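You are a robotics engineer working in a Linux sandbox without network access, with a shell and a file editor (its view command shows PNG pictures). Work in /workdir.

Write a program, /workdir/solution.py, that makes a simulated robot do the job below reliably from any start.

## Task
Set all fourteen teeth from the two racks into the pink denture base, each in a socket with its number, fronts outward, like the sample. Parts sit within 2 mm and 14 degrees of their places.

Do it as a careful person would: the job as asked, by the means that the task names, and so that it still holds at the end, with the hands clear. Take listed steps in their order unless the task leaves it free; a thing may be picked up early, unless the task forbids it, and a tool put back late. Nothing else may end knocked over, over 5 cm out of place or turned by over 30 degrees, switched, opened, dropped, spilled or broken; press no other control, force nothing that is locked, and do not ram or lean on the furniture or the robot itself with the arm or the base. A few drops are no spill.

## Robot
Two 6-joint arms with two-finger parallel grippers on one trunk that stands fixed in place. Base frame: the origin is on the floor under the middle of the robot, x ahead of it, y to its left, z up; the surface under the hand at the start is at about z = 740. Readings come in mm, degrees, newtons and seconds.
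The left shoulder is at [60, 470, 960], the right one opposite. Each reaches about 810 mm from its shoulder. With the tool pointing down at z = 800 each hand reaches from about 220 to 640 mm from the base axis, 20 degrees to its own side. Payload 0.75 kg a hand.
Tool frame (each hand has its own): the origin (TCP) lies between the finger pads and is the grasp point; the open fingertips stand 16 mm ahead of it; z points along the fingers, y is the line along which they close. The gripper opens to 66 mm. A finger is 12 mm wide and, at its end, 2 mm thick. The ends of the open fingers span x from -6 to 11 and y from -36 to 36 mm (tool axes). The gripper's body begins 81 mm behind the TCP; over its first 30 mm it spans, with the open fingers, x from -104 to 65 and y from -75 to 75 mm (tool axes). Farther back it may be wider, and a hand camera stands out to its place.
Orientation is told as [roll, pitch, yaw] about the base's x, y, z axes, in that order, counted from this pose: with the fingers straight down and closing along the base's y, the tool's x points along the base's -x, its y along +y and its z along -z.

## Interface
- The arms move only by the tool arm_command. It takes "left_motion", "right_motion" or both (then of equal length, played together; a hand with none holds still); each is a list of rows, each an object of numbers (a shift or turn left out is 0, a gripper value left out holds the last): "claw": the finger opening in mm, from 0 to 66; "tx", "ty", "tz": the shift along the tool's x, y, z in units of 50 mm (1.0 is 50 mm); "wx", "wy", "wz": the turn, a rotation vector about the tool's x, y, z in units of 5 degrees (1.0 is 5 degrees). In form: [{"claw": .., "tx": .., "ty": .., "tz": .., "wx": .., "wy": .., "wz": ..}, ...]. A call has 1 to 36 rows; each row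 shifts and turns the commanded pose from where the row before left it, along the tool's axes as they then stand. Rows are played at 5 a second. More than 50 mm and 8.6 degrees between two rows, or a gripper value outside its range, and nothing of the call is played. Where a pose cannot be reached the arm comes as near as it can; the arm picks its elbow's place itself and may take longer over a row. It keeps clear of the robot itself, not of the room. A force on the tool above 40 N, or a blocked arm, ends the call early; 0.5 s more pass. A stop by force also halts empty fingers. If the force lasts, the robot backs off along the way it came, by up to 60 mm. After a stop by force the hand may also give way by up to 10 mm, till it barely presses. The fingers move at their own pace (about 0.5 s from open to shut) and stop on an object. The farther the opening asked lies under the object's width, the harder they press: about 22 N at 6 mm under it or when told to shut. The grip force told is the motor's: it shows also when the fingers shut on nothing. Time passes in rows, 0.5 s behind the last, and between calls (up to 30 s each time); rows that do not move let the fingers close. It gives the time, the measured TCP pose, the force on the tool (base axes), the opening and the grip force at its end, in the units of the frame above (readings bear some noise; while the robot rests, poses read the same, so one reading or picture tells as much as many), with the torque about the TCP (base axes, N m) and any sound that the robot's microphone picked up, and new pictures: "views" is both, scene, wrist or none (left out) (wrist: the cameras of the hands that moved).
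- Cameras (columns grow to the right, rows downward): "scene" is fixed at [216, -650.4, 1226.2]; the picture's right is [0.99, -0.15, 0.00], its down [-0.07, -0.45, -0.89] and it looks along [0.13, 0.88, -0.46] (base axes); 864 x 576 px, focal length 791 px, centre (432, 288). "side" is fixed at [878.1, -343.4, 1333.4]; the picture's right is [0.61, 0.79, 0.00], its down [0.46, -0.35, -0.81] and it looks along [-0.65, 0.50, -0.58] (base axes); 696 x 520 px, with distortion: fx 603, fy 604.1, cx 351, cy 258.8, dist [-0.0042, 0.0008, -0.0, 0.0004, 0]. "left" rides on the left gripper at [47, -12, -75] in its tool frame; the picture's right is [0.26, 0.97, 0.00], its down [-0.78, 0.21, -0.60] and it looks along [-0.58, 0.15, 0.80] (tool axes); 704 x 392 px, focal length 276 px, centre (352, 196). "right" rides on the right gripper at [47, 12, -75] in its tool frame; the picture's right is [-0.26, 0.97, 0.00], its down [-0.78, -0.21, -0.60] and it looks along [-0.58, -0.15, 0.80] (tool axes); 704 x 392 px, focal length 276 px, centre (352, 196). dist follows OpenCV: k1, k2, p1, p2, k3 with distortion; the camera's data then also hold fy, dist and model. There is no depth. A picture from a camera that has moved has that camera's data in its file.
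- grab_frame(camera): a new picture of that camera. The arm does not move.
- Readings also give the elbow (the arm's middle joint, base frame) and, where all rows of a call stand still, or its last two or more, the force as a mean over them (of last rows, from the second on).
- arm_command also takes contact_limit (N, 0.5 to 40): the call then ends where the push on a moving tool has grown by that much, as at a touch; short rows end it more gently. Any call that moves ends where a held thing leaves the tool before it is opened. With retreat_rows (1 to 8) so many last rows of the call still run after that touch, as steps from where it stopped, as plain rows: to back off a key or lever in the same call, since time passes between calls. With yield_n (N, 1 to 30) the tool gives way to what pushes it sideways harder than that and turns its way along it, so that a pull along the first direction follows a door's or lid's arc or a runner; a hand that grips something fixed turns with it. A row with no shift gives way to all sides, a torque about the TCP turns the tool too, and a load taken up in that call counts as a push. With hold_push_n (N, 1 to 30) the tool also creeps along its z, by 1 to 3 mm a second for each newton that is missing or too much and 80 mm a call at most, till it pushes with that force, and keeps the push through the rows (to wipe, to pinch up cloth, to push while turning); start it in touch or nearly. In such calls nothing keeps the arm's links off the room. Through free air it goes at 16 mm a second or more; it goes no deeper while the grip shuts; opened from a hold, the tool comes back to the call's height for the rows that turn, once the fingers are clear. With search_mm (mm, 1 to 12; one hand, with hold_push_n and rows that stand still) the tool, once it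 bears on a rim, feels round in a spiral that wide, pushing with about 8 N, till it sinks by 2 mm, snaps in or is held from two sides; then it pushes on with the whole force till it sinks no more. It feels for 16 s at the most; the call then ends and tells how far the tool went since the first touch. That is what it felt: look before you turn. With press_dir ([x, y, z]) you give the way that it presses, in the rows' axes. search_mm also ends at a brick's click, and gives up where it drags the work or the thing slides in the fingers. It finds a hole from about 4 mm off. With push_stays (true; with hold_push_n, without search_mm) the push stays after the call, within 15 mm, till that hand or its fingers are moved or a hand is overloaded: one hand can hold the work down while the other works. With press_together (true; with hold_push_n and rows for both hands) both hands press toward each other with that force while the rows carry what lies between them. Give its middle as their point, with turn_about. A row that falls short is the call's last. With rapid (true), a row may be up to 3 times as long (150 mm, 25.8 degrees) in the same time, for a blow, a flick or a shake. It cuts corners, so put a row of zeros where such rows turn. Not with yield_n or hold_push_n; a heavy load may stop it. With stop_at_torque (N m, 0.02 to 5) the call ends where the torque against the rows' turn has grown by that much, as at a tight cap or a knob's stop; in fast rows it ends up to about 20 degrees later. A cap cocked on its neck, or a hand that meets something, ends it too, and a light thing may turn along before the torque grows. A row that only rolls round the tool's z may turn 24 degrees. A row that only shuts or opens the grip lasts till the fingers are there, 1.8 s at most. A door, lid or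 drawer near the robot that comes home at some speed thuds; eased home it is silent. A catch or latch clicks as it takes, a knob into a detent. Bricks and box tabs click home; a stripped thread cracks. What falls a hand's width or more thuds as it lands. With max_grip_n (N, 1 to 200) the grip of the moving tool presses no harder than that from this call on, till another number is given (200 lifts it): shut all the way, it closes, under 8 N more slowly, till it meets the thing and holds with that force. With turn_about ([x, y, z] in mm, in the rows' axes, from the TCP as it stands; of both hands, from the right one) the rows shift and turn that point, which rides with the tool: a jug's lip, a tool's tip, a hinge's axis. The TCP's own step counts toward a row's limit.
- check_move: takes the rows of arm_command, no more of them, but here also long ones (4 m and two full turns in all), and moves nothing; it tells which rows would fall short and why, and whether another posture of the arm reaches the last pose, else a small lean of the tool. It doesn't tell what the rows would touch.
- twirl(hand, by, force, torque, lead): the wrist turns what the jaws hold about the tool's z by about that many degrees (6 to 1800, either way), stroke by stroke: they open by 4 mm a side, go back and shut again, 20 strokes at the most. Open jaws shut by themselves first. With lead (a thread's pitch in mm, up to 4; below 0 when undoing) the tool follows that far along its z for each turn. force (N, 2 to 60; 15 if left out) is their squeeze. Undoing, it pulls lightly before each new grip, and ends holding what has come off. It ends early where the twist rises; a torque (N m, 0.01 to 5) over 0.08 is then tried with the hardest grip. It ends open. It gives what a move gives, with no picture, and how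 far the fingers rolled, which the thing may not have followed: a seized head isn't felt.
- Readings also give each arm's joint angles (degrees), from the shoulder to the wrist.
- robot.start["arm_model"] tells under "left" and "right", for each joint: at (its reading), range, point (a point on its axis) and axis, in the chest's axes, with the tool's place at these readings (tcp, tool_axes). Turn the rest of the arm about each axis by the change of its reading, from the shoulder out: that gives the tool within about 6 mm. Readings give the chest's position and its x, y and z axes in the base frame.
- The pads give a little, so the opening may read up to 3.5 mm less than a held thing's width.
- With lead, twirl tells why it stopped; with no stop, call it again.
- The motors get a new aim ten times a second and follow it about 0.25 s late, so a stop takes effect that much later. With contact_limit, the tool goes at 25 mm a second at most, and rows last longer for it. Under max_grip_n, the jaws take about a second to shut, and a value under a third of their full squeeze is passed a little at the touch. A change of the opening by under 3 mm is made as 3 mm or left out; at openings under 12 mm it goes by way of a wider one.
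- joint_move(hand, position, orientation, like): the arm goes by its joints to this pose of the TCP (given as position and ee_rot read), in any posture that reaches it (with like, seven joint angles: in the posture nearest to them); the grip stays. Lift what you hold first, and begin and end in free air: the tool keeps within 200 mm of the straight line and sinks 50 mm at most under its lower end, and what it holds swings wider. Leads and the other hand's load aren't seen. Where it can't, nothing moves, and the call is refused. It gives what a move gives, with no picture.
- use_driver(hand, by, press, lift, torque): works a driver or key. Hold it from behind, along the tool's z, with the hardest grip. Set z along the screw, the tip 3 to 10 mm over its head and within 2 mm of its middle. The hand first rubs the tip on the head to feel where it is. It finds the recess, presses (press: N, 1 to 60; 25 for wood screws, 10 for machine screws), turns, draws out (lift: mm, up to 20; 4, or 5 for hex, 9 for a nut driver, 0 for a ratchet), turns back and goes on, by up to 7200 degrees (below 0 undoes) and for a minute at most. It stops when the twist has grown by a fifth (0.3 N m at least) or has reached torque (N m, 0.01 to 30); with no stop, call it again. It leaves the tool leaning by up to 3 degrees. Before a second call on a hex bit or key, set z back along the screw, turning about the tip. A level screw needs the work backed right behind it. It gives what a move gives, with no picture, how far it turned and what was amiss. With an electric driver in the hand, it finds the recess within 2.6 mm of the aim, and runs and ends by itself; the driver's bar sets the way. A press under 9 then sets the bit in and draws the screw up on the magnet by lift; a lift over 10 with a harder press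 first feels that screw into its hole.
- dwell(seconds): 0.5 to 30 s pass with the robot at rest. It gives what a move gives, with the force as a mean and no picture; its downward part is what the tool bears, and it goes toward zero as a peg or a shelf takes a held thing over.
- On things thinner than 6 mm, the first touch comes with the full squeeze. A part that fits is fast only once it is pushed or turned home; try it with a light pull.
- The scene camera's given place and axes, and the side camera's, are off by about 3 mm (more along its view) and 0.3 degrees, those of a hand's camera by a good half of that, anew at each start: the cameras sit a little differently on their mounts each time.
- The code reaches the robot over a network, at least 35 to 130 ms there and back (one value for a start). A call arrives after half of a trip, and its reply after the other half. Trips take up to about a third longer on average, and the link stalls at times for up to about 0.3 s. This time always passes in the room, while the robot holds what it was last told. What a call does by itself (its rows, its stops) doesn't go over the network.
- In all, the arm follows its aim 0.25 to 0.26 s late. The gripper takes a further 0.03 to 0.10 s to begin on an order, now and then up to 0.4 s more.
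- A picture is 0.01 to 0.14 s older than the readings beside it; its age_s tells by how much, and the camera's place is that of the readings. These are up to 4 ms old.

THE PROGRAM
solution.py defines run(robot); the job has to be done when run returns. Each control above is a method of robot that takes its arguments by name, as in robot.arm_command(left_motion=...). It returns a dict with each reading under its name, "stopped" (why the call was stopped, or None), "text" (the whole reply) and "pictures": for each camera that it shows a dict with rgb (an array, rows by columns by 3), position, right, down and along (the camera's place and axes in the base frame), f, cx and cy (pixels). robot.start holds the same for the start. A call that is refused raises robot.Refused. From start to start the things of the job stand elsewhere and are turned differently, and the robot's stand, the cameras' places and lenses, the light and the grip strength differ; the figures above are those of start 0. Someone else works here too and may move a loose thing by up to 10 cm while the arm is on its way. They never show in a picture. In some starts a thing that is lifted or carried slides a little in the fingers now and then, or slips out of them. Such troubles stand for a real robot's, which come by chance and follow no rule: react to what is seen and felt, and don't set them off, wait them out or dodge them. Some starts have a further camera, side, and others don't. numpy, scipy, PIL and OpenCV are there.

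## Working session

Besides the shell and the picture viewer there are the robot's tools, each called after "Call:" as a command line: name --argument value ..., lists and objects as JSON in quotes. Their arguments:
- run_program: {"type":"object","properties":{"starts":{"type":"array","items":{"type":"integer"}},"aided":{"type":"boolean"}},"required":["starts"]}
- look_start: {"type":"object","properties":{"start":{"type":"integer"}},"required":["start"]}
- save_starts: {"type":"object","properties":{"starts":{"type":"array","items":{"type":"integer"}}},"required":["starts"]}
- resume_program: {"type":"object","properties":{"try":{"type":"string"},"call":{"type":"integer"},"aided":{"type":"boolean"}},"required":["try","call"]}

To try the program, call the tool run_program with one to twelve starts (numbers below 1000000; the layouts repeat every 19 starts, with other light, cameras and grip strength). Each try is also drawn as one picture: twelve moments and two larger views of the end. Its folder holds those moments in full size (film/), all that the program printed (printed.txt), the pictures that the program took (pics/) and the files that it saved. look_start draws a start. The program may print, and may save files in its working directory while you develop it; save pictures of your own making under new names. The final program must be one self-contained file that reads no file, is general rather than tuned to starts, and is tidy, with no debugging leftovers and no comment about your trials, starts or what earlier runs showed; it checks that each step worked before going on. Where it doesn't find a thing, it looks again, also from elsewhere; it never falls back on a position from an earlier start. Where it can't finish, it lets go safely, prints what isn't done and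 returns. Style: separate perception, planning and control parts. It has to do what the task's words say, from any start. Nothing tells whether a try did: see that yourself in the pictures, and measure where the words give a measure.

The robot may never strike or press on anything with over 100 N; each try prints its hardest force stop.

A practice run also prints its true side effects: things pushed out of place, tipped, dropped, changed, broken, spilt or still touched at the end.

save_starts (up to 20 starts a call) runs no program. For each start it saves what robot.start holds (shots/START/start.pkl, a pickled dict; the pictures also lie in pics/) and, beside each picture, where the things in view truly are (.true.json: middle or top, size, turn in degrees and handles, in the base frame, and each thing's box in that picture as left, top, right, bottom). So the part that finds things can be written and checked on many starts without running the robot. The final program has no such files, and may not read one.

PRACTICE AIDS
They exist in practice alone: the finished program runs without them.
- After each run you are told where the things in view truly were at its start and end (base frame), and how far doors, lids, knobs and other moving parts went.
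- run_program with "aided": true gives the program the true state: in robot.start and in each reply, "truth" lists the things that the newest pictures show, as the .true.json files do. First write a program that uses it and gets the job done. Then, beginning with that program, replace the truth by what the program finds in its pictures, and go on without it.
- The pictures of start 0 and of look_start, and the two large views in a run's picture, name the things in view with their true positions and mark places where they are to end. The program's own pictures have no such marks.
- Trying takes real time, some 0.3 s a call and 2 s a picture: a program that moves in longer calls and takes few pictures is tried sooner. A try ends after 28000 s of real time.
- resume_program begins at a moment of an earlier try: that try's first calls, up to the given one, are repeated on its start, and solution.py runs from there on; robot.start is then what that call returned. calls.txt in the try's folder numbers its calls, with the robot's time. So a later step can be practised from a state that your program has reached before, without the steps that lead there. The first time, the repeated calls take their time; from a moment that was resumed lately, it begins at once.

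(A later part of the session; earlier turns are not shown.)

Call:
run_program --starts '[3,5,9,10,11,17]' --aided true

```text
start 3: the program ran to its end; ended at 2401 s after 906 calls; force stops 0; side effects: none; picture: runs/014_start3/film.png
truly, at the start (base frame, mm): pink denture base middle [540.0, 349.0, 772.0], turned -10.0 degrees; central incisor middle [566.0, 49.0, 749.0], turned -85.0 degrees; lateral incisor middle [490.0, -71.0, 748.0], turned -172.0 degrees; canine middle [520.0, -66.0, 749.0], turned 108.0 degrees; premolar middle [379.0, -40.0, 748.0], turned 43.0 degrees; premolar middle [451.0, -15.0, 748.0], turned -19.0 degrees; molar middle [576.0, 233.0, 748.0], turned -116.0 degrees; molar middle [458.0, 263.0, 748.0], turned -158.0 degrees; central incisor middle [414.0, 122.0, 749.0], turned -140.0 degrees; lateral incisor middle [484.0, -135.0, 748.0], turned 163.0 degrees; canine middle [383.0, -251.0, 749.0], turned 12.0 degrees; premolar middle [594.0, 29.0, 748.0], turned -110.0 degrees; premolar middle [619.0, 59.0, 748.0], turned -24.0 degrees; molar middle [437.0, -41.0, 748.0], turned -15.0 degrees; molar middle [536.0, -130.0, 744.0], turned -179.0 degrees; tooth rack middle [562.0, -163.0, 746.0], turned -96.0 degrees
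truly, at the end (base frame, mm): pink denture base middle [540.0, 350.0, 772.0], turned -11.0 degrees; central incisor middle [532.0, 327.0, 806.0], turned -22.0 degrees; lateral incisor middle [490.0, -71.0, 748.0], turned -172.0 degrees; canine middle [520.0, -66.0, 749.0], turned 108.0 degrees; premolar middle [379.0, -40.0, 748.0], turned 43.0 degrees; premolar middle [451.0, -15.0, 748.0], turned -19.0 degrees; molar middle [576.0, 233.0, 748.0], turned -116.0 degrees; molar middle [458.0, 263.0, 748.0], turned -158.0 degrees; central incisor middle [540.0, 326.0, 806.0], turned 2.0 degrees; lateral incisor middle [484.0, -135.0, 748.0], turned 163.0 degrees; canine middle [383.0, -251.0, 749.0], turned 12.0 degrees; premolar middle [518.0, 344.0, 805.0], turned -74.0 degrees; premolar middle [559.0, 337.0, 805.0], turned 53.0 degrees; molar middle [437.0, -41.0, 748.0], turned -15.0 degrees; molar middle [536.0, -130.0, 744.0], turned -179.0 degrees; tooth rack middle [562.0, -163.0, 746.0], turned -96.0 degrees
truly, parts that move: dial turns from 0 (shut) to 355 (open) degrees: 0 at the start, 0 to 0 on the way, 0 at the end; kitchen scale tare button slides from 0 (shut) to 2 (open) mm: -0 at the start, -0 to -0 on the way, -0 at the end
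RuntimeError: time cap

wall 2645 cpu 289 mem 273

start 5: the program ran to its end; ended at 1109 s after 566 calls; force stops 0; side effects: none; picture: runs/014_start5/film.png
truly, at the start (base frame, mm): pink denture base middle [444.0, -2.0, 772.0], turned 91.0 degrees; central incisor middle [543.0, 77.0, 749.0], turned -44.0 degrees; lateral incisor middle [566.0, -3.0, 748.0], turned 94.0 degrees; canine middle [397.0, 202.0, 749.0], turned 173.0 degrees; premolar middle [524.0, 1.0, 748.0], turned -101.0 degrees; premolar middle [579.0, 243.0, 748.0], turned 178.0 degrees; molar middle [515.0, 174.0, 748.0], turned 66.0 degrees; molar middle [510.0, 75.0, 748.0], turned 165.0 degrees; central incisor middle [519.0, -158.0, 749.0], turned 140.0 degrees; lateral incisor middle [397.0, 106.0, 748.0], turned -134.0 degrees; canine middle [416.0, 158.0, 749.0], turned -110.0 degrees; premolar middle [332.0, -219.0, 748.0], turned -129.0 degrees; premolar middle [355.0, -124.0, 748.0], turned -149.0 degrees; molar middle [536.0, -246.0, 748.0], turned 114.0 degrees; molar middle [611.0, -52.0, 748.0], turned -123.0 degrees; tooth rack middle [470.0, -150.0, 746.0], turned -90.0 degrees
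truly, at the end (base frame, mm): pink denture base middle [446.0, -1.0, 772.0], turned 93.0 degrees; central incisor middle [470.0, -4.0, 806.0], turned 81.0 degrees; lateral incisor middle [467.0, -12.0, 805.0], turned 60.0 degrees; canine middle [462.0, -18.0, 806.0], turned 41.0 degrees; premolar middle [454.0, 20.0, 805.0], turned -24.0 degrees; premolar middle [447.0, 23.0, 805.0], turned 163.0 degrees; molar middle [428.0, 25.0, 805.0], turned -2.0 degrees; molar middle [439.0, 24.0, 805.0], turned 172.0 degrees; central incisor middle [469.0, 4.0, 806.0], turned 105.0 degrees; lateral incisor middle [466.0, 11.0, 805.0], turned 126.0 degrees; canine middle [461.0, 17.0, 806.0], turned 144.0 degrees; premolar middle [449.0, -25.0, 805.0], turned -159.0 degrees; premolar middle [456.0, -21.0, 805.0], turned -151.0 degrees; molar middle [431.0, -29.0, 805.0], turned 7.0 degrees; molar middle [441.0, -27.0, 805.0], turned -167.0 degrees; sample denture middle [458.0, -325.0, 760.0], turned -90.0 degrees
truly, parts that move: dial turns from 0 (shut) to 355 (open) degrees: 0 at the start, 0 to 0 on the way, 0 at the end; kitchen scale tare button slides from 0 (shut) to 2 (open) mm: -0 at the start, -0 to -0 on the way, -0 at the end
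#562 t1101 inspected | TRUE molar d[3.1 -0.7 -0.1] yaw -2 tilt 0
All fourteen teeth are set.
wall 1375 cpu 158 mem 297

start 9: the program ran to its end; ended at 2163 s after 1006 calls; force stops 1, the hardest at 40 N; side effects: none; picture: runs/014_start9/film.png
truly, at the start (base frame, mm): pink denture base middle [521.0, 32.0, 772.0], turned -176.0 degrees; central incisor middle [521.0, -89.0, 749.0], turned -68.0 degrees; canine middle [402.0, 98.0, 749.0], turned -140.0 degrees; premolar middle [344.0, 150.0, 748.0], turned 146.0 degrees; premolar middle [559.0, 356.0, 748.0], turned -22.0 degrees; molar middle [441.0, 41.0, 748.0], turned 31.0 degrees; molar middle [439.0, 233.0, 744.0], turned -147.0 degrees; central incisor middle [424.0, -120.0, 749.0], turned -142.0 degrees; lateral incisor middle [376.0, 72.0, 748.0], turned 33.0 degrees; canine middle [543.0, -295.0, 749.0], turned -64.0 degrees; premolar middle [396.0, -88.0, 748.0], turned 149.0 degrees; premolar middle [511.0, -130.0, 748.0], turned 177.0 degrees; molar middle [535.0, -204.0, 748.0], turned 179.0 degrees; molar middle [359.0, 7.0, 748.0], turned 77.0 degrees; tooth rack middle [470.0, -150.0, 746.0], turned -90.0 degrees; sample denture middle [458.0, -325.0, 760.0], turned -90.0 degrees
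truly, at the end (base frame, mm): pink denture base middle [521.0, 32.0, 772.0], turned -176.0 degrees; central incisor middle [515.0, 55.0, 806.0], turned -164.0 degrees; canine middle [538.0, 49.0, 806.0], turned 132.0 degrees; premolar middle [497.0, 33.0, 805.0], turned -105.0 degrees; premolar middle [541.0, 43.0, 805.0], turned -60.0 degrees; molar middle [547.0, 28.0, 805.0], turned -76.0 degrees; molar middle [549.0, 18.0, 805.0], turned -83.0 degrees; central incisor middle [524.0, 56.0, 806.0], turned 172.0 degrees; canine middle [503.0, 47.0, 806.0], turned -125.0 degrees; premolar middle [500.0, 40.0, 805.0], turned -113.0 degrees; premolar middle [544.0, 36.0, 805.0], turned 112.0 degrees; molar middle [495.0, 14.0, 805.0], turned -91.0 degrees; molar middle [496.0, 24.0, 805.0], turned 83.0 degrees; sample denture middle [458.0, -325.0, 760.0], turned -90.0 degrees; tooth rack middle [488.0, 210.0, 746.0], turned -84.0 degrees; plaster spatula middle [601.0, -522.0, 745.0], turned -70.0 degrees
truly, parts that move: dial turns from 0 (shut) to 355 (open) degrees: 0 at the start, 0 to 0 on the way, 0 at the end; kitchen scale tare button slides from 0 (shut) to 2 (open) mm: -0 at the start, -0 to -0 on the way, -0 at the end; top blue cabinet drawer slides from 0 (shut) to 315 (open) mm: 0 at the start, 0 to 0 on the way, 0 at the end; curing box door turns from 0 (shut) to 115 (open) degrees: 0 at the start, 0 to 0 on the way, 0 at the end; curing time dial turns from 0 (shut) to 270 (open) degrees: 0 at the start, 0 to 0 on the way, 0 at the end
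#1002 t2156 nothing at [566.9 -457.7 750.2]
Not done: no tooth is seen to be set in socket 2 left.
wall 2996 cpu 373 mem 299

start 10: the program ran to its end; ended at 2401 s after 783 calls; force stops 0; side effects: none; picture: runs/014_start10/film.png
truly, at the start (base frame, mm): pink denture base middle [397.0, 33.0, 772.0], turned -67.0 degrees; central incisor middle [493.0, 95.0, 749.0], turned 113.0 degrees; lateral incisor middle [515.0, 194.0, 748.0], turned 153.0 degrees; canine middle [359.0, 194.0, 749.0], turned 2.0 degrees; premolar middle [520.0, 75.0, 748.0], turned -157.0 degrees; premolar middle [553.0, 173.0, 748.0], turned 24.0 degrees; molar middle [532.0, 250.0, 748.0], turned 127.0 degrees; molar middle [565.0, 132.0, 748.0], turned -168.0 degrees; central incisor middle [525.0, 155.0, 749.0], turned -33.0 degrees; lateral incisor middle [541.0, -115.0, 748.0], turned 12.0 degrees; canine middle [383.0, -106.0, 749.0], turned 87.0 degrees; premolar middle [557.0, 19.0, 748.0], turned 36.0 degrees; premolar middle [485.0, -33.0, 748.0], turned 40.0 degrees; molar middle [559.0, -39.0, 748.0], turned 75.0 degrees; molar middle [408.0, -164.0, 748.0], turned -7.0 degrees; tooth rack middle [470.0, -150.0, 746.0], turned -90.0 degrees
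truly, at the end (base frame, mm): pink denture base middle [397.0, 33.0, 772.0], turned -68.0 degrees; central incisor middle [377.0, 20.0, 806.0], turned -56.0 degrees; lateral incisor middle [373.0, 35.0, 805.0], turned -100.0 degrees; canine middle [375.0, 43.0, 806.0], turned -119.0 degrees; premolar middle [385.0, 53.0, 805.0], turned -139.0 degrees; premolar middle [380.0, 49.0, 805.0], turned 48.0 degrees; molar middle [624.0, 206.0, 745.0], turned -31.0 degrees; molar middle [422.0, 14.0, 805.0], turned -161.0 degrees; central incisor middle [373.0, 28.0, 806.0], turned -80.0 degrees; lateral incisor middle [382.0, 14.0, 805.0], turned -35.0 degrees; canine middle [389.0, 11.0, 806.0], turned -16.0 degrees; premolar middle [396.0, 10.0, 805.0], turned -4.0 degrees; premolar middle [404.0, 10.0, 805.0], turned 3.0 degrees; molar middle [401.0, 64.0, 805.0], turned 26.0 degrees; molar middle [412.0, 11.0, 805.0], turned 12.0 degrees; tooth rack middle [470.0, 190.0, 746.0], turned -90.0 degrees
truly, parts that move: dial turns from 0 (shut) to 355 (open) degrees: 0 at the start, 0 to 0 on the way, 0 at the end; kitchen scale tare button slides from 0 (shut) to 2 (open) mm: -0 at the start, -0 to -0 on the way, -0 at the end
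RuntimeError: time cap

wall 3113 cpu 790 mem 293

start 11: the program ran to its end; ended at 2402 s after 1189 calls; force stops 0; side effects: none; picture: runs/014_start11/film.png
truly, at the start (base frame, mm): pink denture base middle [482.0, 16.0, 772.0], turned -99.0 degrees; central incisor middle [564.0, -10.0, 749.0], turned -174.0 degrees; lateral incisor middle [384.0, -56.0, 748.0], turned -95.0 degrees; canine middle [403.0, 184.0, 749.0], turned -177.0 degrees; premolar middle [389.0, 1.0, 748.0], turned -49.0 degrees; premolar middle [526.0, 209.0, 748.0], turned -98.0 degrees; molar middle [442.0, 118.0, 748.0], turned 64.0 degrees; molar middle [370.0, 32.0, 748.0], turned 98.0 degrees; central incisor middle [429.0, -62.0, 749.0], turned -71.0 degrees; lateral incisor middle [544.0, 237.0, 748.0], turned -3.0 degrees; canine middle [563.0, 117.0, 749.0], turned 140.0 degrees; premolar middle [519.0, -87.0, 748.0], turned 36.0 degrees; premolar middle [559.0, -68.0, 748.0], turned 168.0 degrees; molar middle [509.0, -135.0, 748.0], turned 53.0 degrees; molar middle [426.0, -119.0, 748.0], turned 138.0 degrees; tooth rack middle [470.0, -150.0, 746.0], turned -90.0 degrees
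truly, at the end (base frame, mm): pink denture base middle [515.0, 69.0, 772.0], turned -104.0 degrees; central incisor middle [491.0, 70.0, 806.0], turned -92.0 degrees; lateral incisor middle [492.0, 63.0, 805.0], turned -72.0 degrees; canine middle [504.0, 89.0, 806.0], turned -157.0 degrees; premolar middle [511.0, 91.0, 805.0], turned 13.0 degrees; premolar middle [519.0, 92.0, 805.0], turned -174.0 degrees; molar middle [524.0, 38.0, 805.0], turned -19.0 degrees; molar middle [527.0, 92.0, 805.0], turned 176.0 degrees; central incisor middle [493.0, 79.0, 806.0], turned -115.0 degrees; lateral incisor middle [498.0, 85.0, 805.0], turned -137.0 degrees; canine middle [495.0, 56.0, 806.0], turned -53.0 degrees; premolar middle [501.0, 51.0, 805.0], turned -41.0 degrees; premolar middle [507.0, 46.0, 805.0], turned 147.0 degrees; molar middle [515.0, 42.0, 805.0], turned 155.0 degrees; molar middle [537.0, 91.0, 805.0], turned 170.0 degrees; cast brush middle [610.0, 70.0, 748.0], turned -82.0 degrees
truly, parts that move: dial turns from 0 (shut) to 355 (open) degrees: 0 at the start, 0 to 0 on the way, 0 at the end; kitchen scale tare button slides from 0 (shut) to 2 (open) mm: -0 at the start, -0 to -0 on the way, -0 at the end
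RuntimeError: time cap

wall 3312 cpu 719 mem 330

start 17: the program ran to its end; ended at 1496 s after 762 calls; force stops 0; side effects: none; picture: runs/014_start17/film.png
truly, at the start (base frame, mm): pink denture base middle [548.0, 79.0, 772.0], turned -176.0 degrees; central incisor middle [577.0, -2.0, 749.0], turned 13.0 degrees; lateral incisor middle [434.0, 274.0, 748.0], turned -162.0 degrees; canine middle [561.0, 297.0, 749.0], turned -63.0 degrees; premolar middle [451.0, 320.0, 748.0], turned -170.0 degrees; premolar middle [707.0, 201.0, 748.0], turned 82.0 degrees; molar middle [547.0, 339.0, 748.0], turned -34.0 degrees; molar middle [409.0, 226.0, 748.0], turned 50.0 degrees; central incisor middle [515.0, -197.0, 749.0], turned 154.0 degrees; canine middle [429.0, -105.0, 749.0], turned -1.0 degrees; premolar middle [429.0, 131.0, 748.0], turned -53.0 degrees; premolar middle [432.0, 193.0, 748.0], turned -62.0 degrees; molar middle [459.0, 9.0, 748.0], turned 156.0 degrees; molar middle [434.0, -51.0, 748.0], turned -115.0 degrees; tooth rack middle [520.0, -100.0, 746.0], turned -90.0 degrees; sample denture middle [508.0, -275.0, 760.0], turned -90.0 degrees
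truly, at the end (base frame, mm): pink denture base middle [547.0, 79.0, 772.0], turned -175.0 degrees; central incisor middle [541.0, 103.0, 806.0], turned -163.0 degrees; lateral incisor middle [534.0, 99.0, 805.0], turned -142.0 degrees; canine middle [528.0, 94.0, 806.0], turned -124.0 degrees; premolar middle [570.0, 84.0, 805.0], turned -67.0 degrees; premolar middle [523.0, 80.0, 805.0], turned 75.0 degrees; molar middle [521.0, 61.0, 805.0], turned -90.0 degrees; molar middle [573.0, 76.0, 805.0], turned 106.0 degrees; central incisor middle [549.0, 103.0, 806.0], turned 173.0 degrees; lateral incisor middle [557.0, 101.0, 805.0], turned 152.0 degrees; canine middle [563.0, 97.0, 806.0], turned 133.0 degrees; premolar middle [525.0, 87.0, 805.0], turned -112.0 degrees; premolar middle [567.0, 90.0, 805.0], turned -58.0 degrees; molar middle [522.0, 71.0, 805.0], turned 84.0 degrees; molar middle [575.0, 65.0, 805.0], turned -81.0 degrees; sample denture middle [508.0, -275.0, 760.0], turned -90.0 degrees
truly, parts that move: dial turns from 0 (shut) to 355 (open) degrees: 0 at the start, 0 to 0 on the way, 0 at the end; kitchen scale tare button slides from 0 (shut) to 2 (open) mm: -0 at the start, -0 to -0 on the way, -0 at the end
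#758 t1488 inspected | TRUE central d[3.2 0.8 0.9] yaw -163 tilt 0
All fourteen teeth are set.
wall 1928 cpu 264 mem 298
```

```bash
cd /workdir; for s in 3 9 10 11 17 5; do echo "== $s"; grep -E "TROUBLE|STOP|SUSPECT|STRAY|search|base again|base among|-----|put down" runs/014_start$s/out.txt | cut -c1-150 | head -48; done
```

```text
== 3
#91 t302 search [543.6 358.5 804.5] ['molar', 'molar', 'premolar', 'canine', 'canine', 'lateral incisor', 'lateral incisor']
#126 t398 ----- central incisor [571.5 57.7 748.4] for 1 left left lean 44 skew 0  w 7.1
#148 t436 ----- premolar [599.1 37.3 747.8] for 4 left left lean 44 skew 0  w 5.9
#185 t491 ----- premolar [623.7 68.1 747.8] for 4 right left lean 39 skew 0  w 8.2
#223 STOP stopped in row 3 (left hand): the held thing left the tool; the commanded pose is now the measured one []
#223 t544 TROUBLE the left arm stopped: stopped in row 3 (left hand): the held thing left the tool; the commanded pose is now the measured one
#229 t556 search [561.1 344.9 824.4] ['molar', 'molar', 'premolar', 'canine', 'canine', 'lateral incisor', 'lateral incisor']
#361 t924 ----- canine [446.3 -41.3 753.0] for 3 left left lean 28 skew 15  w 6.6
#365 t935 TROUBLE the canine is no longer where it was
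#369 t943 search [446.1 -40.3 770.3] ['molar', 'molar', 'premolar', 'canine', 'canine', 'lateral incisor', 'lateral incisor']
#405 t1039 ----- lateral incisor [487.7 -56.8 747.2] for 2 right right lean 22 skew 0  w 5.4
#407 t1044 TROUBLE the lateral incisor is no longer where it was
#411 t1052 search [486.9 -57.4 767.2] ['molar', 'molar', 'premolar', 'canine', 'canine', 'lateral incisor', 'lateral incisor']
#455 t1169 ----- lateral incisor [490.5 -61.2 745.0] for 2 right left lean 39 skew 0 rolling w 5.9
#459 t1180 TROUBLE the lateral incisor is no longer where it was
#463 t1188 search [490.5 -60.7 764.6] ['molar', 'molar', 'premolar', 'canine', 'canine', 'lateral incisor', 'lateral incisor']
#490 t1255 ----- central incisor [418.0 129.6 748.3] for 1 right left lean 8 skew 0 rolling w 5.5
#520 t1309 search [542.5 358.3 804.5] ['molar', 'molar', 'premolar', 'canine', 'canine', 'lateral incisor', 'lateral incisor']
#638 t1659 ----- premolar [445.8 -39.7 757.3] for 5 right left lean 28 skew 0  w 8.2
#642 t1668 TROUBLE the premolar is no longer where it was
#646 t1676 search [446.1 -40.5 776.2] ['molar', 'molar', 'premolar', 'canine', 'lateral incisor', 'lateral incisor']
#682 t1775 ----- lateral incisor [488.3 -57.7 746.3] for 2 left right lean 22 skew 15  w 5.5
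#684 t1780 TROUBLE the lateral incisor is no longer where it was
#688 t1787 search [488.2 -58.0 764.5] ['molar', 'molar', 'premolar', 'canine', 'lateral incisor', 'lateral incisor']
#742 t1937 ----- lateral incisor [490.7 -45.5 749.2] for 2 right right lean 15 skew 0  w 5.4
#744 t1942 TROUBLE the lateral incisor is no longer where it was
#748 t1949 search [490.2 -44.7 769.2] ['molar', 'molar', 'premolar', 'canine', 'lateral incisor']
#780 t2029 ----- lateral incisor [489.8 -61.0 747.1] for 2 left left lean 44 skew 15 rolling w 5.9
#784 t2039 TROUBLE the lateral incisor is no longer where it was
#788 t2046 search [491.5 -62.5 766.7] ['molar', 'molar', 'premolar', 'canine', 'lateral incisor', 'lateral incisor']
    if troubles >= self.MOST_TROUBLES or not self.step():
    self.search()
  File "solution.py", line 2164, in search
== 9
#86 t303 ----- molar [433.6 235.5 744.0] for 7 left left lean -51 skew 0  w 9.8
#138 t382 put down [382.5 200.3 742.8] yaw 13 tilt 81
#150 t418 ----- molar [529.0 -203.7 747.7] for 7 right right lean 28 skew 15  w 10.2
#182 t473 ----- premolar [504.5 -130.2 747.7] for 5 left right lean 39 skew 0  w 5.9
#225 t542 ----- lateral incisor [369.2 73.1 748.1] for 2 right left lean 15 skew 15  w 5.5
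#249 t582 ----- canine [536.4 -295.5 748.8] for 3 right right lean 28 skew 0 rolling w 6.9
#277 t631 ----- molar [387.7 203.7 743.8] for 7 left left lean 38 skew 0  w 9.8
#302 STOP stopped in row 3 (left hand): the held thing left the tool; the commanded pose is now the measured one []
#302 t668 TROUBLE the left arm stopped: stopped in row 3 (left hand): the held thing left the tool; the commanded pose is now the measured one
#308 t681 ----- central incisor [418.2 -119.8 748.3] for 1 left left lean 34 skew 0  w 7.1
#344 t734 ----- central incisor [515.9 -88.0 748.4] for 1 right right lean 8 skew 0  w 7.1
#364 t765 put down [396.0 -30.0 740.0] yaw -120 tilt 0
#374 t784 ----- lateral incisor [534.8 121.3 748.1] for 2 left left lean 15 skew 0 rolling w 5.9
#385 t806 put down [390.0 202.0 740.0] yaw 0 tilt 0
#396 t827 ----- lateral incisor [394.5 195.9 742.1] for 2 left left lean 42 skew 5 rolling w 5.2
#404 t846 TROUBLE the fingers did not close properly on the lateral incisor
#408 t853 search [395.3 195.6 745.2] ['lateral incisor']
#436 t924 ----- central incisor [395.6 -32.1 748.9] for 1 right left lean 15 skew 0  w 7.1
#473 t983 ----- canine [395.7 99.6 748.8] for 3 left left lean 22 skew 0 rolling w 6.9
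#506 t1031 ----- premolar [337.5 151.6 747.8] for 4 left left lean -18 skew 0  w 8.2
#564 t1110 put down [382.0 122.0 740.0] yaw 180 tilt 0
#577 t1147 ----- premolar [382.9 123.2 742.5] for 4 left left lean 81 skew 1  w 8.2
#589 t1166 put down [377.3 115.9 741.3] yaw 51 tilt 81
#599 t1188 ----- premolar [552.6 358.8 747.8] for 4 left left lean 22 skew 0  w 8.2
#626 t1238 ----- molar [352.9 8.4 747.7] for 6 right left lean 22 skew 0  w 9.8
#659 t1287 ----- premolar [381.2 122.8 742.3] for 5 right left lean 40 skew 3  w 8.2
#696 t1341 ----- premolar [389.7 -87.6 747.8] for 4 right left lean 22 skew 0  w 8.2
#709 STOP stopped in row 3 (left hand): the force on the tool passed its limit at 40 N (the readings are from after the stop); the commanded pose is n
#709 t1361 TROUBLE the left arm stopped: stopped in row 3 (left hand): the force on the tool passed its limit at 40 N (the readings are from after the
#713 t1368 search [399.7 -100.1 804.4] ['lateral incisor']
#749 t1458 ----- premolar [390.7 -86.6 747.8] for 4 right right lean 28 skew 0  w 8.2
#763 t1480 put down [366.0 74.0 740.0] yaw 105 tilt 0
#775 t1505 ----- premolar [364.9 74.7 747.7] for 4 right left lean 22 skew 0  w 8.2
#810 t1569 ----- molar [434.8 42.8 747.7] for 6 left left lean 34 skew 0  w 9.8
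#849 t1631 search None ['lateral incisor']
#870 t1684 search None ['lateral incisor']
#891 t1790 search None ['lateral incisor']
#912 t1842 search None ['lateral incisor']
#919 t1861 STRAY lateral incisor [535.1 64.0 795.1] yaw 118 tilt 80 u 0.38 lead 1.00 | TRUE central d[-11.1 -8.0 10.9] yaw 172 tilt 0
#919 t1861 search None ['lateral incisor']
== 10
#84 t278 search [396.4 31.3 804.5] ['molar']
#97 t356 ----- molar [564.5 130.5 747.7] for 7 right left lean 15 skew 0  w 9.0
#118 t408 ----- molar [558.4 -40.4 747.8] for 7 left right lean 34 skew 0  w 9.8
#155 t468 ----- premolar [484.1 -34.9 747.8] for 5 right right lean 15 skew 0  w 8.2
#191 t525 ----- premolar [519.3 73.0 747.8] for 5 left left lean 15 skew 0  w 5.9
#213 t559 ----- molar [407.6 -165.4 747.7] for 6 right right lean 15 skew 0  w 9.8
#243 t609 ----- lateral incisor [514.7 193.0 748.1] for 2 left left lean 8 skew 0  w 5.4
#270 t652 ----- canine [357.6 193.1 748.8] for 3 left left lean 8 skew 0 rolling w 6.9
#297 t701 ----- premolar [551.8 171.2 747.8] for 4 left left lean 8 skew 0  w 8.2
#328 t746 ----- central incisor [492.1 93.0 748.3] for 1 right left lean 8 skew 0  w 7.1
#364 t800 ----- lateral incisor [540.7 -116.4 748.1] for 2 right right lean 8 skew 0 rolling w 5.9
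#406 t872 ----- canine [382.1 -107.4 748.8] for 3 right right lean 8 skew 0 rolling w 6.9
#436 t929 ----- premolar [556.5 17.2 747.8] for 4 right right lean 34 skew 0  w 8.2
#466 t987 ----- central incisor [524.7 154.2 748.4] for 1 left left lean 8 skew 0 rolling w 5.5
#493 t1035 search None ['molar']
#512 t1123 search None ['molar']
#530 t1213 search None ['molar']
#546 t1272 search None ['molar']
#565 t1366 search None ['molar']
#581 t1430 search None ['molar']
#600 t1530 search None ['molar']
#619 t1637 search None ['molar']
#638 t1740 search None ['molar']
#654 t1803 search None ['molar']
#670 t1855 search None ['molar']
#689 t1949 search None ['molar']
#708 t2053 search None ['molar']
#727 t2155 search None ['molar']
#743 t2217 search None ['molar']
#759 t2270 search None ['molar']
#778 t2367 search None ['molar']
    if troubles >= self.MOST_TROUBLES or not self.step():
    self.search()
  File "solution.py", line 2164, in search
== 11
#89 t297 ----- premolar [558.5 -63.9 747.8] for 5 left right lean 22 skew 30  w 8.1
#98 t320 put down [408.0 56.0 740.0] yaw 165 tilt 0
#111 t346 ----- molar [508.6 -130.9 747.7] for 6 right right lean 44 skew 15  w 9.5
#147 t408 ----- premolar [517.8 -82.3 747.8] for 5 right right lean 15 skew 0  w 8.2
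#161 t431 put down [430.0 -14.0 740.0] yaw -15 tilt 0
#171 t449 ----- molar [439.6 123.0 747.8] for 7 left left lean 28 skew 15  w 10.2
#191 t482 put down [384.0 116.0 740.0] yaw 30 tilt 0
#201 t501 ----- lateral incisor [382.1 -52.2 748.1] for 2 right left lean 15 skew 0 rolling w 5.9
#224 t540 ----- canine [560.8 123.3 748.8] for 3 right left lean 28 skew 30  w 6.8
#237 t560 put down [418.0 98.0 740.0] yaw -120 tilt 0
#248 t581 ----- canine [414.3 100.8 748.5] for 3 right left lean 15 skew 0 rolling w 6.9
#257 t598 put down [550.0 174.0 740.0] yaw 0 tilt 0
#266 t616 ----- canine [548.6 174.3 749.1] for 3 right left lean 15 skew 0 rolling w 6.9
#296 t665 ----- molar [424.4 -115.4 747.7] for 7 left left lean 39 skew 0  w 9.8
#363 t755 ----- premolar [429.5 -15.2 747.8] for 5 right left lean 22 skew 0  w 8.2
#416 t825 ----- molar [384.6 118.3 747.4] for 7 right left lean 22 skew 0  w 9.8
#485 t913 ----- premolar [408.3 56.9 747.5] for 4 right left lean 22 skew 0  w 8.2
#530 t972 ----- premolar [387.7 4.5 747.8] for 5 left left lean 15 skew 0  w 5.9
#545 t994 TROUBLE the fingers could not be brought round the premolar
#549 t1001 ----- premolar [524.2 214.5 747.8] for 5 left left lean 15 skew 0  w 8.2
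#569 t1032 ----- molar [367.9 36.4 747.7] for 6 left left lean 15 skew 0  w 9.8
#603 t1084 ----- lateral incisor [541.4 243.4 748.1] for 2 left left lean 8 skew 0  w 5.4
#630 t1126 ----- central incisor [427.6 -58.9 748.4] for 1 left right lean 44 skew 0 rolling w 5.5
#708 t1229 put down [406.0 50.0 740.0] yaw -105 tilt 0
#722 t1262 ----- central incisor [563.8 -7.7 748.4] for 1 right right lean 34 skew 30 rolling w 6.6
#737 t1286 put down [430.0 -28.0 740.0] yaw -75 tilt 0
#747 t1304 ----- central incisor [404.6 50.8 748.4] for 1 left left lean 8 skew 0  w 7.1
#782 t1361 ----- central incisor [430.7 -30.3 748.6] for 1 right left lean 22 skew 0 rolling w 5.5
#805 t1396 ----- canine [400.4 189.8 748.8] for 3 left left lean 8 skew 0 rolling w 6.9
#829 t1431 ----- premolar [387.2 5.4 747.8] for 4 left left lean 8 skew 0  w 8.2
#837 t1442 TROUBLE the fingers did not close properly on the premolar
#841 t1450 search [385.6 7.3 750.3] ['premolar']
#848 t1470 ----- premolar [386.8 6.9 742.8] for 4 left right lean 94 skew 6  w 8.2
#859 t1497 put down [392.9 -66.9 741.6] yaw -60 tilt 82
#869 t1518 ----- premolar [394.1 -75.5 742.5] for 4 left right lean 42 skew 7  w 8.2
#885 t1550 put down [436.0 -28.0 740.0] yaw 120 tilt 0
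#895 t1570 ----- premolar [436.1 -28.1 747.7] for 4 left left lean 22 skew 0  w 8.2
#931 t1634 SUSPECT 4 right 1.0
#931 t1634 STRAY premolar [501.6 53.7 810.4] yaw 144 tilt 101 u 0.26 lead 1.05 | TRUE premola d[-0.6 -2.7 -5.4] yaw 139 tilt 0
#931 t1634 SUSPECT 2 left 0.9537037037037037
#931 t1634 STRAY lateral incisor [497.6 91.4 805.4] yaw -123 tilt 5 u 0.19 lead 1.25 | TRUE lateral d[0.4 -6.4 -0.4] yaw -137 tilt 0
#931 t1634 SUSPECT 1 right 0.9487179487179487
#931 t1634 STRAY central incisor [489.3 75.9 806.8] yaw -92 tilt 2 u 0.16 lead 1.19 | TRUE central d[3.7 3.1 -0.8] yaw -116 tilt 0
#931 t1634 ----- premolar [501.6 53.7 810.4] for 4 right left lean 71 skew 0  w 8.2
#940 t1677 put down [376.0 82.0 740.0] yaw -120 tilt 0
#949 t1696 ----- premolar [371.9 80.0 742.6] for 4 right left lean 39 skew 2  w 8.2
#958 t1716 put down [376.0 82.0 740.0] yaw -120 tilt 0
#968 t1737 ----- premolar [374.2 84.0 747.2] for 4 right left lean 22 skew 0  w 8.2
== 17
#87 t298 ----- lateral incisor [591.8 -188.7 748.1] for 2 left right lean 39 skew 0  w 5.4
#95 t322 put down [416.0 62.0 740.0] yaw 15 tilt 0
#108 t349 ----- premolar [705.1 200.3 747.8] for 5 right left lean 39 skew 0  w 5.9
#134 t394 ----- central incisor [511.4 -198.3 748.4] for 1 right right lean 8 skew 0  w 7.1
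#148 t417 put down [458.0 -82.0 740.0] yaw -135 tilt 0
#159 t437 ----- premolar [426.6 130.4 747.8] for 4 right left lean 22 skew 15  w 8.3
#185 t485 ----- molar [430.6 -52.3 747.8] for 7 left left lean 34 skew 15  w 10.2
#222 t539 ----- central incisor [457.9 -82.7 749.0] for 1 left left lean 34 skew 0  w 7.1
#237 t560 TROUBLE the fingers could not be brought round the central incisor
#241 t568 ----- central incisor [459.3 -82.8 749.0] for 1 left left lean 34 skew 0  w 7.1
#276 t620 ----- lateral incisor [416.1 62.2 748.2] for 2 left left lean 15 skew 0 rolling w 5.9
#284 t634 put down [414.0 116.0 740.0] yaw 60 tilt 0
#294 t652 ----- lateral incisor [411.9 119.3 747.9] for 2 left left lean 28 skew 0 rolling w 5.9
#302 t669 put down [412.0 114.0 740.0] yaw 60 tilt 0
#312 t688 ----- lateral incisor [411.4 116.1 748.2] for 2 left left lean 28 skew 0 rolling w 5.9
#318 t703 put down [412.0 114.0 740.0] yaw 60 tilt 0
#328 t721 ----- lateral incisor [409.8 115.3 748.0] for 2 left left lean 28 skew 0 rolling w 5.9
#355 t767 ----- canine [425.6 -106.0 748.8] for 3 left left lean 44 skew 0  w 6.5
#366 t783 put down [450.0 232.0 740.0] yaw 0 tilt 0
#379 t849 ----- canine [447.7 225.7 743.9] for 3 left left lean -41 skew 7  w 6.6
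#389 t881 put down [450.0 232.0 740.0] yaw 0 tilt 0
#400 t902 ----- canine [445.8 234.3 748.9] for 3 left left lean 22 skew 0 rolling w 6.9
#434 t960 ----- molar [406.6 226.3 747.7] for 6 left left lean 34 skew 0  w 9.8
#468 t1010 ----- premolar [428.9 192.8 747.8] for 5 left left lean 28 skew 0  w 8.2
#483 t1031 TROUBLE the fingers could not be brought round the premolar
#487 t1039 ----- premolar [448.4 319.9 747.8] for 5 left left lean 28 skew 0  w 8.2
#516 STOP stopped in row 4 (left hand): the held thing left the tool; the commanded pose is now the measured one []
#516 t1079 TROUBLE the left arm stopped: stopped in row 4 (left hand): the held thing left the tool; the commanded pose is now the measured one
#523 t1097 ----- premolar [428.5 192.7 747.8] for 4 left left lean 22 skew 0  w 8.2
#546 t1134 ----- molar [545.1 338.8 747.8] for 7 right left lean 22 skew 0  w 9.0
#572 t1173 ----- molar [456.3 8.1 747.7] for 6 right left lean 22 skew 0  w 9.8
#605 STOP stopped in row 2 (left hand): the held thing left the tool; the commanded pose is now the measured one []
#605 t1220 TROUBLE the left arm stopped: stopped in row 2 (left hand): the held thing left the tool; the commanded pose is now the measured one
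#614 t1242 ----- lateral incisor [431.5 274.3 748.1] for 2 right left lean 15 skew 0  w 5.4
#643 t1290 ----- central incisor [575.0 -2.3 748.4] for 1 right right lean 39 skew 15 rolling w 6.0
#660 t1316 put down [422.0 -4.0 740.0] yaw 75 tilt 0
#670 t1336 ----- canine [559.0 297.1 748.8] for 3 right left lean 8 skew 0  w 6.5
#680 t1357 put down [420.0 150.0 740.0] yaw 0 tilt 0
#690 t1376 ----- canine [419.7 150.4 748.5] for 3 right left lean 8 skew 0  w 6.5
#717 t1425 ----- central incisor [420.8 -7.8 749.0] for 1 right left lean 15 skew 0 rolling w 5.5
== 5
#87 t298 ----- lateral incisor [563.4 -2.4 748.2] for 2 left left lean 39 skew 15 rolling w 6.0
#112 t345 ----- canine [393.0 202.1 748.8] for 3 left left lean 28 skew 15  w 6.6
#141 t393 ----- central incisor [516.2 -158.1 748.4] for 1 right right lean 22 skew 0  w 7.1
#169 t441 ----- central incisor [540.3 78.3 748.4] for 1 left left lean 15 skew 0 rolling w 5.5
#183 t464 put down [394.0 202.0 740.0] yaw 30 tilt 0
#193 t484 ----- central incisor [391.4 203.8 748.4] for 1 left left lean 22 skew 0 rolling w 5.5
#224 t535 ----- lateral incisor [393.1 106.1 748.1] for 2 right left lean 15 skew 0 rolling w 5.9
#248 t573 ----- canine [412.4 158.4 748.8] for 3 right left lean 15 skew 0 rolling w 6.9
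#297 t644 ----- premolar [521.2 2.3 747.8] for 4 right left lean 34 skew 15  w 8.3
#312 t666 TROUBLE the fingers could not be brought round the premolar
#316 t673 ----- premolar [521.3 2.0 747.8] for 4 right left lean 28 skew 15  w 8.3
#337 t709 ----- premolar [329.0 -220.0 747.8] for 5 left right lean 15 skew 0  w 5.9
#361 t750 ----- molar [608.4 -50.7 747.8] for 6 left right lean 34 skew 15  w 10.2
#386 t790 ----- premolar [351.6 -124.0 747.8] for 4 left right lean 8 skew 0  w 8.2
#393 t802 put down [370.0 -126.0 740.0] yaw 0 tilt 0
#403 t820 ----- premolar [368.0 -127.7 747.6] for 4 left right lean 8 skew 0  w 8.2
#409 t833 put down [370.0 -126.0 740.0] yaw 15 tilt 0
#419 t852 ----- premolar [368.7 -128.1 747.5] for 4 left right lean 8 skew 0  w 8.2
#445 t902 ----- premolar [575.5 244.0 747.8] for 5 right left lean 15 skew 0  w 8.2
#475 t949 ----- molar [506.9 75.9 747.8] for 6 right left lean 8 skew 0  w 9.8
#501 t995 ----- molar [534.3 -246.3 747.7] for 7 left right lean 8 skew 0  w 9.8
#527 t1044 ----- molar [511.0 174.7 747.7] for 7 right left lean 8 skew 0  w 9.8
```

```bash
cd /workdir; sed -n 1,95p runs/014_start3/out.txt | grep -v "  sink" | cut -c1-190
```

```text
#21 t46 circle right 0.00 None
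#22 t49 circle right 0.00 None
#23 t51 circle right 0.00 None
#26 t58 circle right 0.13 [516.0 -312.0 782.7]
#27 t62 circle right 0.12 [515.7 -315.0 779.7]
#28 t68 circle right 0.06 [530.6 -331.2 783.3]
#31 t76 circle left 0.83 [537.4 349.9 801.4]
#32 t79 circle left 0.85 [538.7 350.3 802.7]
#33 t85 circle left 0.83 [542.5 355.1 802.1]
#34 t91 circle left 0.80 [540.6 350.2 800.9]
#35 t95 circle left 0.76 [540.6 347.2 803.3]
#36 t98 circle left 0.87 [539.5 348.8 804.4]
#37 t101 circle left 0.77 [539.4 350.6 802.7]
#38 t105 circle left 0.72 [542.0 355.4 801.5]
#40 t109 rims [2.0 4.2 1.9 2.2 1.9 1.8 2.2 3.0] marks 11
#40 t109 base [544.0 358.2 804.5] -10.0960196259438 10
#43 t125 examined molar [461.7 271.1 747.2] yaw 26 tilt 0 3 u 0.06 lead 1.84 dz -2.1 | TRUE molar d[-3.7 -8.1 0.8] yaw -158 tilt 0
#46 t138 nothing at [420.3 151.4 750.2]
#49 t146 examined central incisor [418.8 129.5 747.5] yaw -139 tilt 0 3 u 0.05 lead 2.53 dz -3.0 | TRUE central d[-4.8 -7.5 1.5] yaw -140 tilt 0
#52 t158 nothing at [474.6 25.1 750.2]
#55 t166 nothing at [471.0 7.3 750.2]
#58 t173 examined premolar [457.3 -7.3 746.7] yaw 162 tilt 0 3 u 0.06 lead 2.49 dz -2.2 | TRUE premola d[-6.3 -7.7 1.3] yaw -19 tilt 0
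#67 t201 examined premolar [446.3 -39.9 756.1] yaw 74 tilt 10 2 u 0.30 lead 1.01 dz 7.6 | TRUE molar d[-9.3 -1.1 -8.1] yaw -15 tilt 0
#68 t214 examined lateral incisor [442.5 -35.1 743.8] yaw 159 tilt 0 3 u 0.58 lead 1.03 dz -21.7 | TRUE molar d[-5.5 -5.9 4.2] yaw -15 tilt 0
#71 t234 nothing at [496.0 -61.6 750.2]
#74 t242 nothing at [525.9 -58.0 750.2]
#79 t255 examined premolar [599.8 37.2 747.1] yaw 73 tilt 0 3 u 0.05 lead 2.50 dz -2.3 | TRUE premola d[-5.8 -8.2 0.9] yaw -110 tilt 0
#82 t267 examined central incisor [572.2 57.5 748.1] yaw -84 tilt 0 3 u 0.05 lead 2.13 dz -2.2 | TRUE central d[-6.2 -8.5 0.9] yaw -85 tilt 0
#85 t279 examined premolar [624.4 68.1 747.5] yaw 157 tilt 0 3 u 0.04 lead 4.35 dz -2.1 | TRUE premola d[-5.4 -9.1 0.5] yaw -24 tilt 0
#88 t291 examined molar [580.4 241.9 747.3] yaw 64 tilt 0 3 u 0.06 lead 2.24 dz -1.4 | TRUE molar d[-4.4 -8.9 0.7] yaw -116 tilt 0
#91 t302 nothing at [308.0 224.7 750.2]
#91 t302 base [543.6 358.5 804.5] -10.101177964458495 missing ['molar', 'molar', 'premolar', 'canine', 'canine', 'lateral incisor', 'lateral incisor']
#91 t302 search [543.6 358.5 804.5] ['molar', 'molar', 'premolar', 'canine', 'canine', 'lateral incisor', 'lateral incisor']
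#96 t319 sight 0.91 0.77 [-0.0 0.0 0.0 0.0 -0.0 -0.1]
#97 t321 sight 0.91 0.80 [-0.2 -0.0 -0.0 0.0 0.0 0.3]
#98 t326 sight 0.92 0.83 [0.2 0.1 0.0 -0.0 -0.0 -0.0]
#99 t328 sight 0.90 0.69 [-0.4 -0.5 -0.0 0.0 -0.0 -0.2]
#100 t330 sight 0.90 0.73 [-0.3 -0.2 -0.0 0.0 0.0 0.1]
#100 t330 seats 5 []
#114 t365 examined premolar [492.8 -126.1 739.9] yaw 146 tilt 91 2 u 1.26 lead 1.01 dz -20.3 | TRUE lateral d[-8.8 -8.9 8.1] yaw 163 tilt 0
#126 t398 nothing at [367.3 -21.6 750.2]
#126 t398 ----- central incisor [571.5 57.7 748.4] for 1 left left lean 44 skew 0  w 7.1
#130 t408 confirm u 0.04 [0.2 -0.3 0.0 0.0 0.0 2.1]
#131 t410 settled [0.1 -0.1 -0.3]
#132 t410 confirm u 0.07 [-0.3 0.4 0.0 0.0 0.0 -0.5]
#133 t411 gripped 5.5 5.9 5.9
#134 t413 in hand u 0.09 [-0.0 0.2 0.1 0.1 2.4 -0.1] tip [0.3 0.2 -0.4] w 5.5 tilt 3 | TRUE central d[-4.9 -8.1 0.1] yaw -85 tilt 0
#135 t417 in hand u 0.05 [0.0 0.4 0.0 -3.4 1.2 -2.3] tip [0.2 0.1 -0.2] w 5.5 tilt 48 | TRUE central d[-2.6 -7.8 0.1] yaw 19 tilt 44
#135 t417 sight 0.93 0.79 [0.8 0.7 -0.0 -0.0 0.0 -0.0]
#135 t417 free 0.00
#137 t422 sight 0.89 0.65 [-0.9 -1.2 -0.0 -0.0 0.0 -0.0]
#142 t428 sunk [1.1 -0.8 5.3] -> [-1.1 1.1 -5.4] room 8.6 8.6 5.5
#143 t429 letting go [-0.2 1.2 -6.3]
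#147 t434 sight 0.92 0.77 [0.3 0.6 -0.0 -0.0 -0.0 -0.1]
#148 t436 sight 0.90 0.62 [0.3 0.4 -0.0 0.0 -0.0 0.2]
#148 t436 seats 2 [('1 left', '1.00', 2)]
#148 t436 inspected | TRUE central d[-2.9 -8.6 0.9] yaw -21 tilt 0
#148 t436 ----- premolar [599.1 37.3 747.8] for 4 left left lean 44 skew 0  w 5.9
#150 t441 confirm u 0.06 [0.3 0.3 0.0 0.0 0.0 -1.5]
#163 t458 settled [-0.4 -0.0 0.7]
#164 t458 confirm u 0.08 [-0.2 0.0 -0.0 0.0 0.0 -0.3]
#165 t460 gripped 4.5 4.7 4.7
#166 t462 in hand u 0.06 [0.3 0.3 -0.2 1.7 0.7 0.4] tip [0.5 0.3 -0.1] w 4.5 tilt 1 | TRUE premola d[-5.3 -8.6 -0.2] yaw -109 tilt 1
#167 t466 in hand u 0.04 [-0.1 -0.0 0.3 -1.1 3.4 -0.4] tip [0.3 -0.0 -0.3] w 4.5 tilt 47 | TRUE premola d[-2.7 -8.1 -0.8] yaw 13 tilt 43
#167 t466 sight 0.93 0.65 [0.4 0.2 0.0 -0.0 -0.0 -0.1]
#167 t466 free 0.00
#169 t471 sight 0.84 0.52 [-1.4 -0.4 -0.0 -0.0 0.0 -0.0]
#179 t483 sunk [1.2 -0.8 4.7] -> [-1.2 0.7 -5.3] room 8.6 8.5 4.5
#180 t484 letting go [-0.8 0.6 -5.1]
#184 t489 sight 0.92 0.67 [0.8 0.3 0.0 0.0 -0.0 0.0]
#185 t491 sight 0.90 0.57 [0.1 -0.6 -0.0 -0.0 0.0 -0.2]
#185 t491 seats 2 [('4 left', '0.98', 2)]
#185 t491 inspected | TRUE premola d[-2.7 -8.3 -0.1] yaw -74 tilt 0
#185 t491 ----- premolar [623.7 68.1 747.8] for 4 right left lean 39 skew 0  w 8.2
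#187 t497 confirm u 0.05 [-0.1 0.3 0.0 0.0 0.0 0.1]
#198 t511 settled [0.2 0.1 0.6]
#199 t511 confirm u 0.07 [0.0 0.1 0.0 0.0 0.0 -0.1]
#200 t512 gripped 6.8 7.0 7.0
#201 t514 in hand u 0.09 [0.2 0.1 -0.2 -6.7 1.8 -1.9] tip [0.5 0.3 -0.4] w 6.8 tilt 2 | TRUE premola d[-4.9 -9.2 -0.6] yaw -24 tilt 1
#202 t518 in hand u 0.04 [0.2 0.1 -0.3 -0.4 -4.8 -0.3] tip [-0.5 0.1 0.5] w 6.8 tilt 36 | TRUE premola d[-3.2 -7.9 -0.3] yaw 96 tilt 39
#202 t518 sight 0.93 0.54 [0.3 0.7 0.0 0.0 -0.0 0.1]
#202 t518 free 0.00
#204 t523 sight 0.90 0.53 [-0.6 -0.1 -0.0 0.0 -0.0 0.1]
#220 t542 sunk [1.2 -0.8 6.0] -> [-0.7 0.3 -5.6] room 8.3 8.3 6.8
#220 t542 letting go [-0.7 0.3 -5.6]
#223 STOP stopped in row 3 (left hand): the held thing left the tool; the commanded pose is now the measured one []
```

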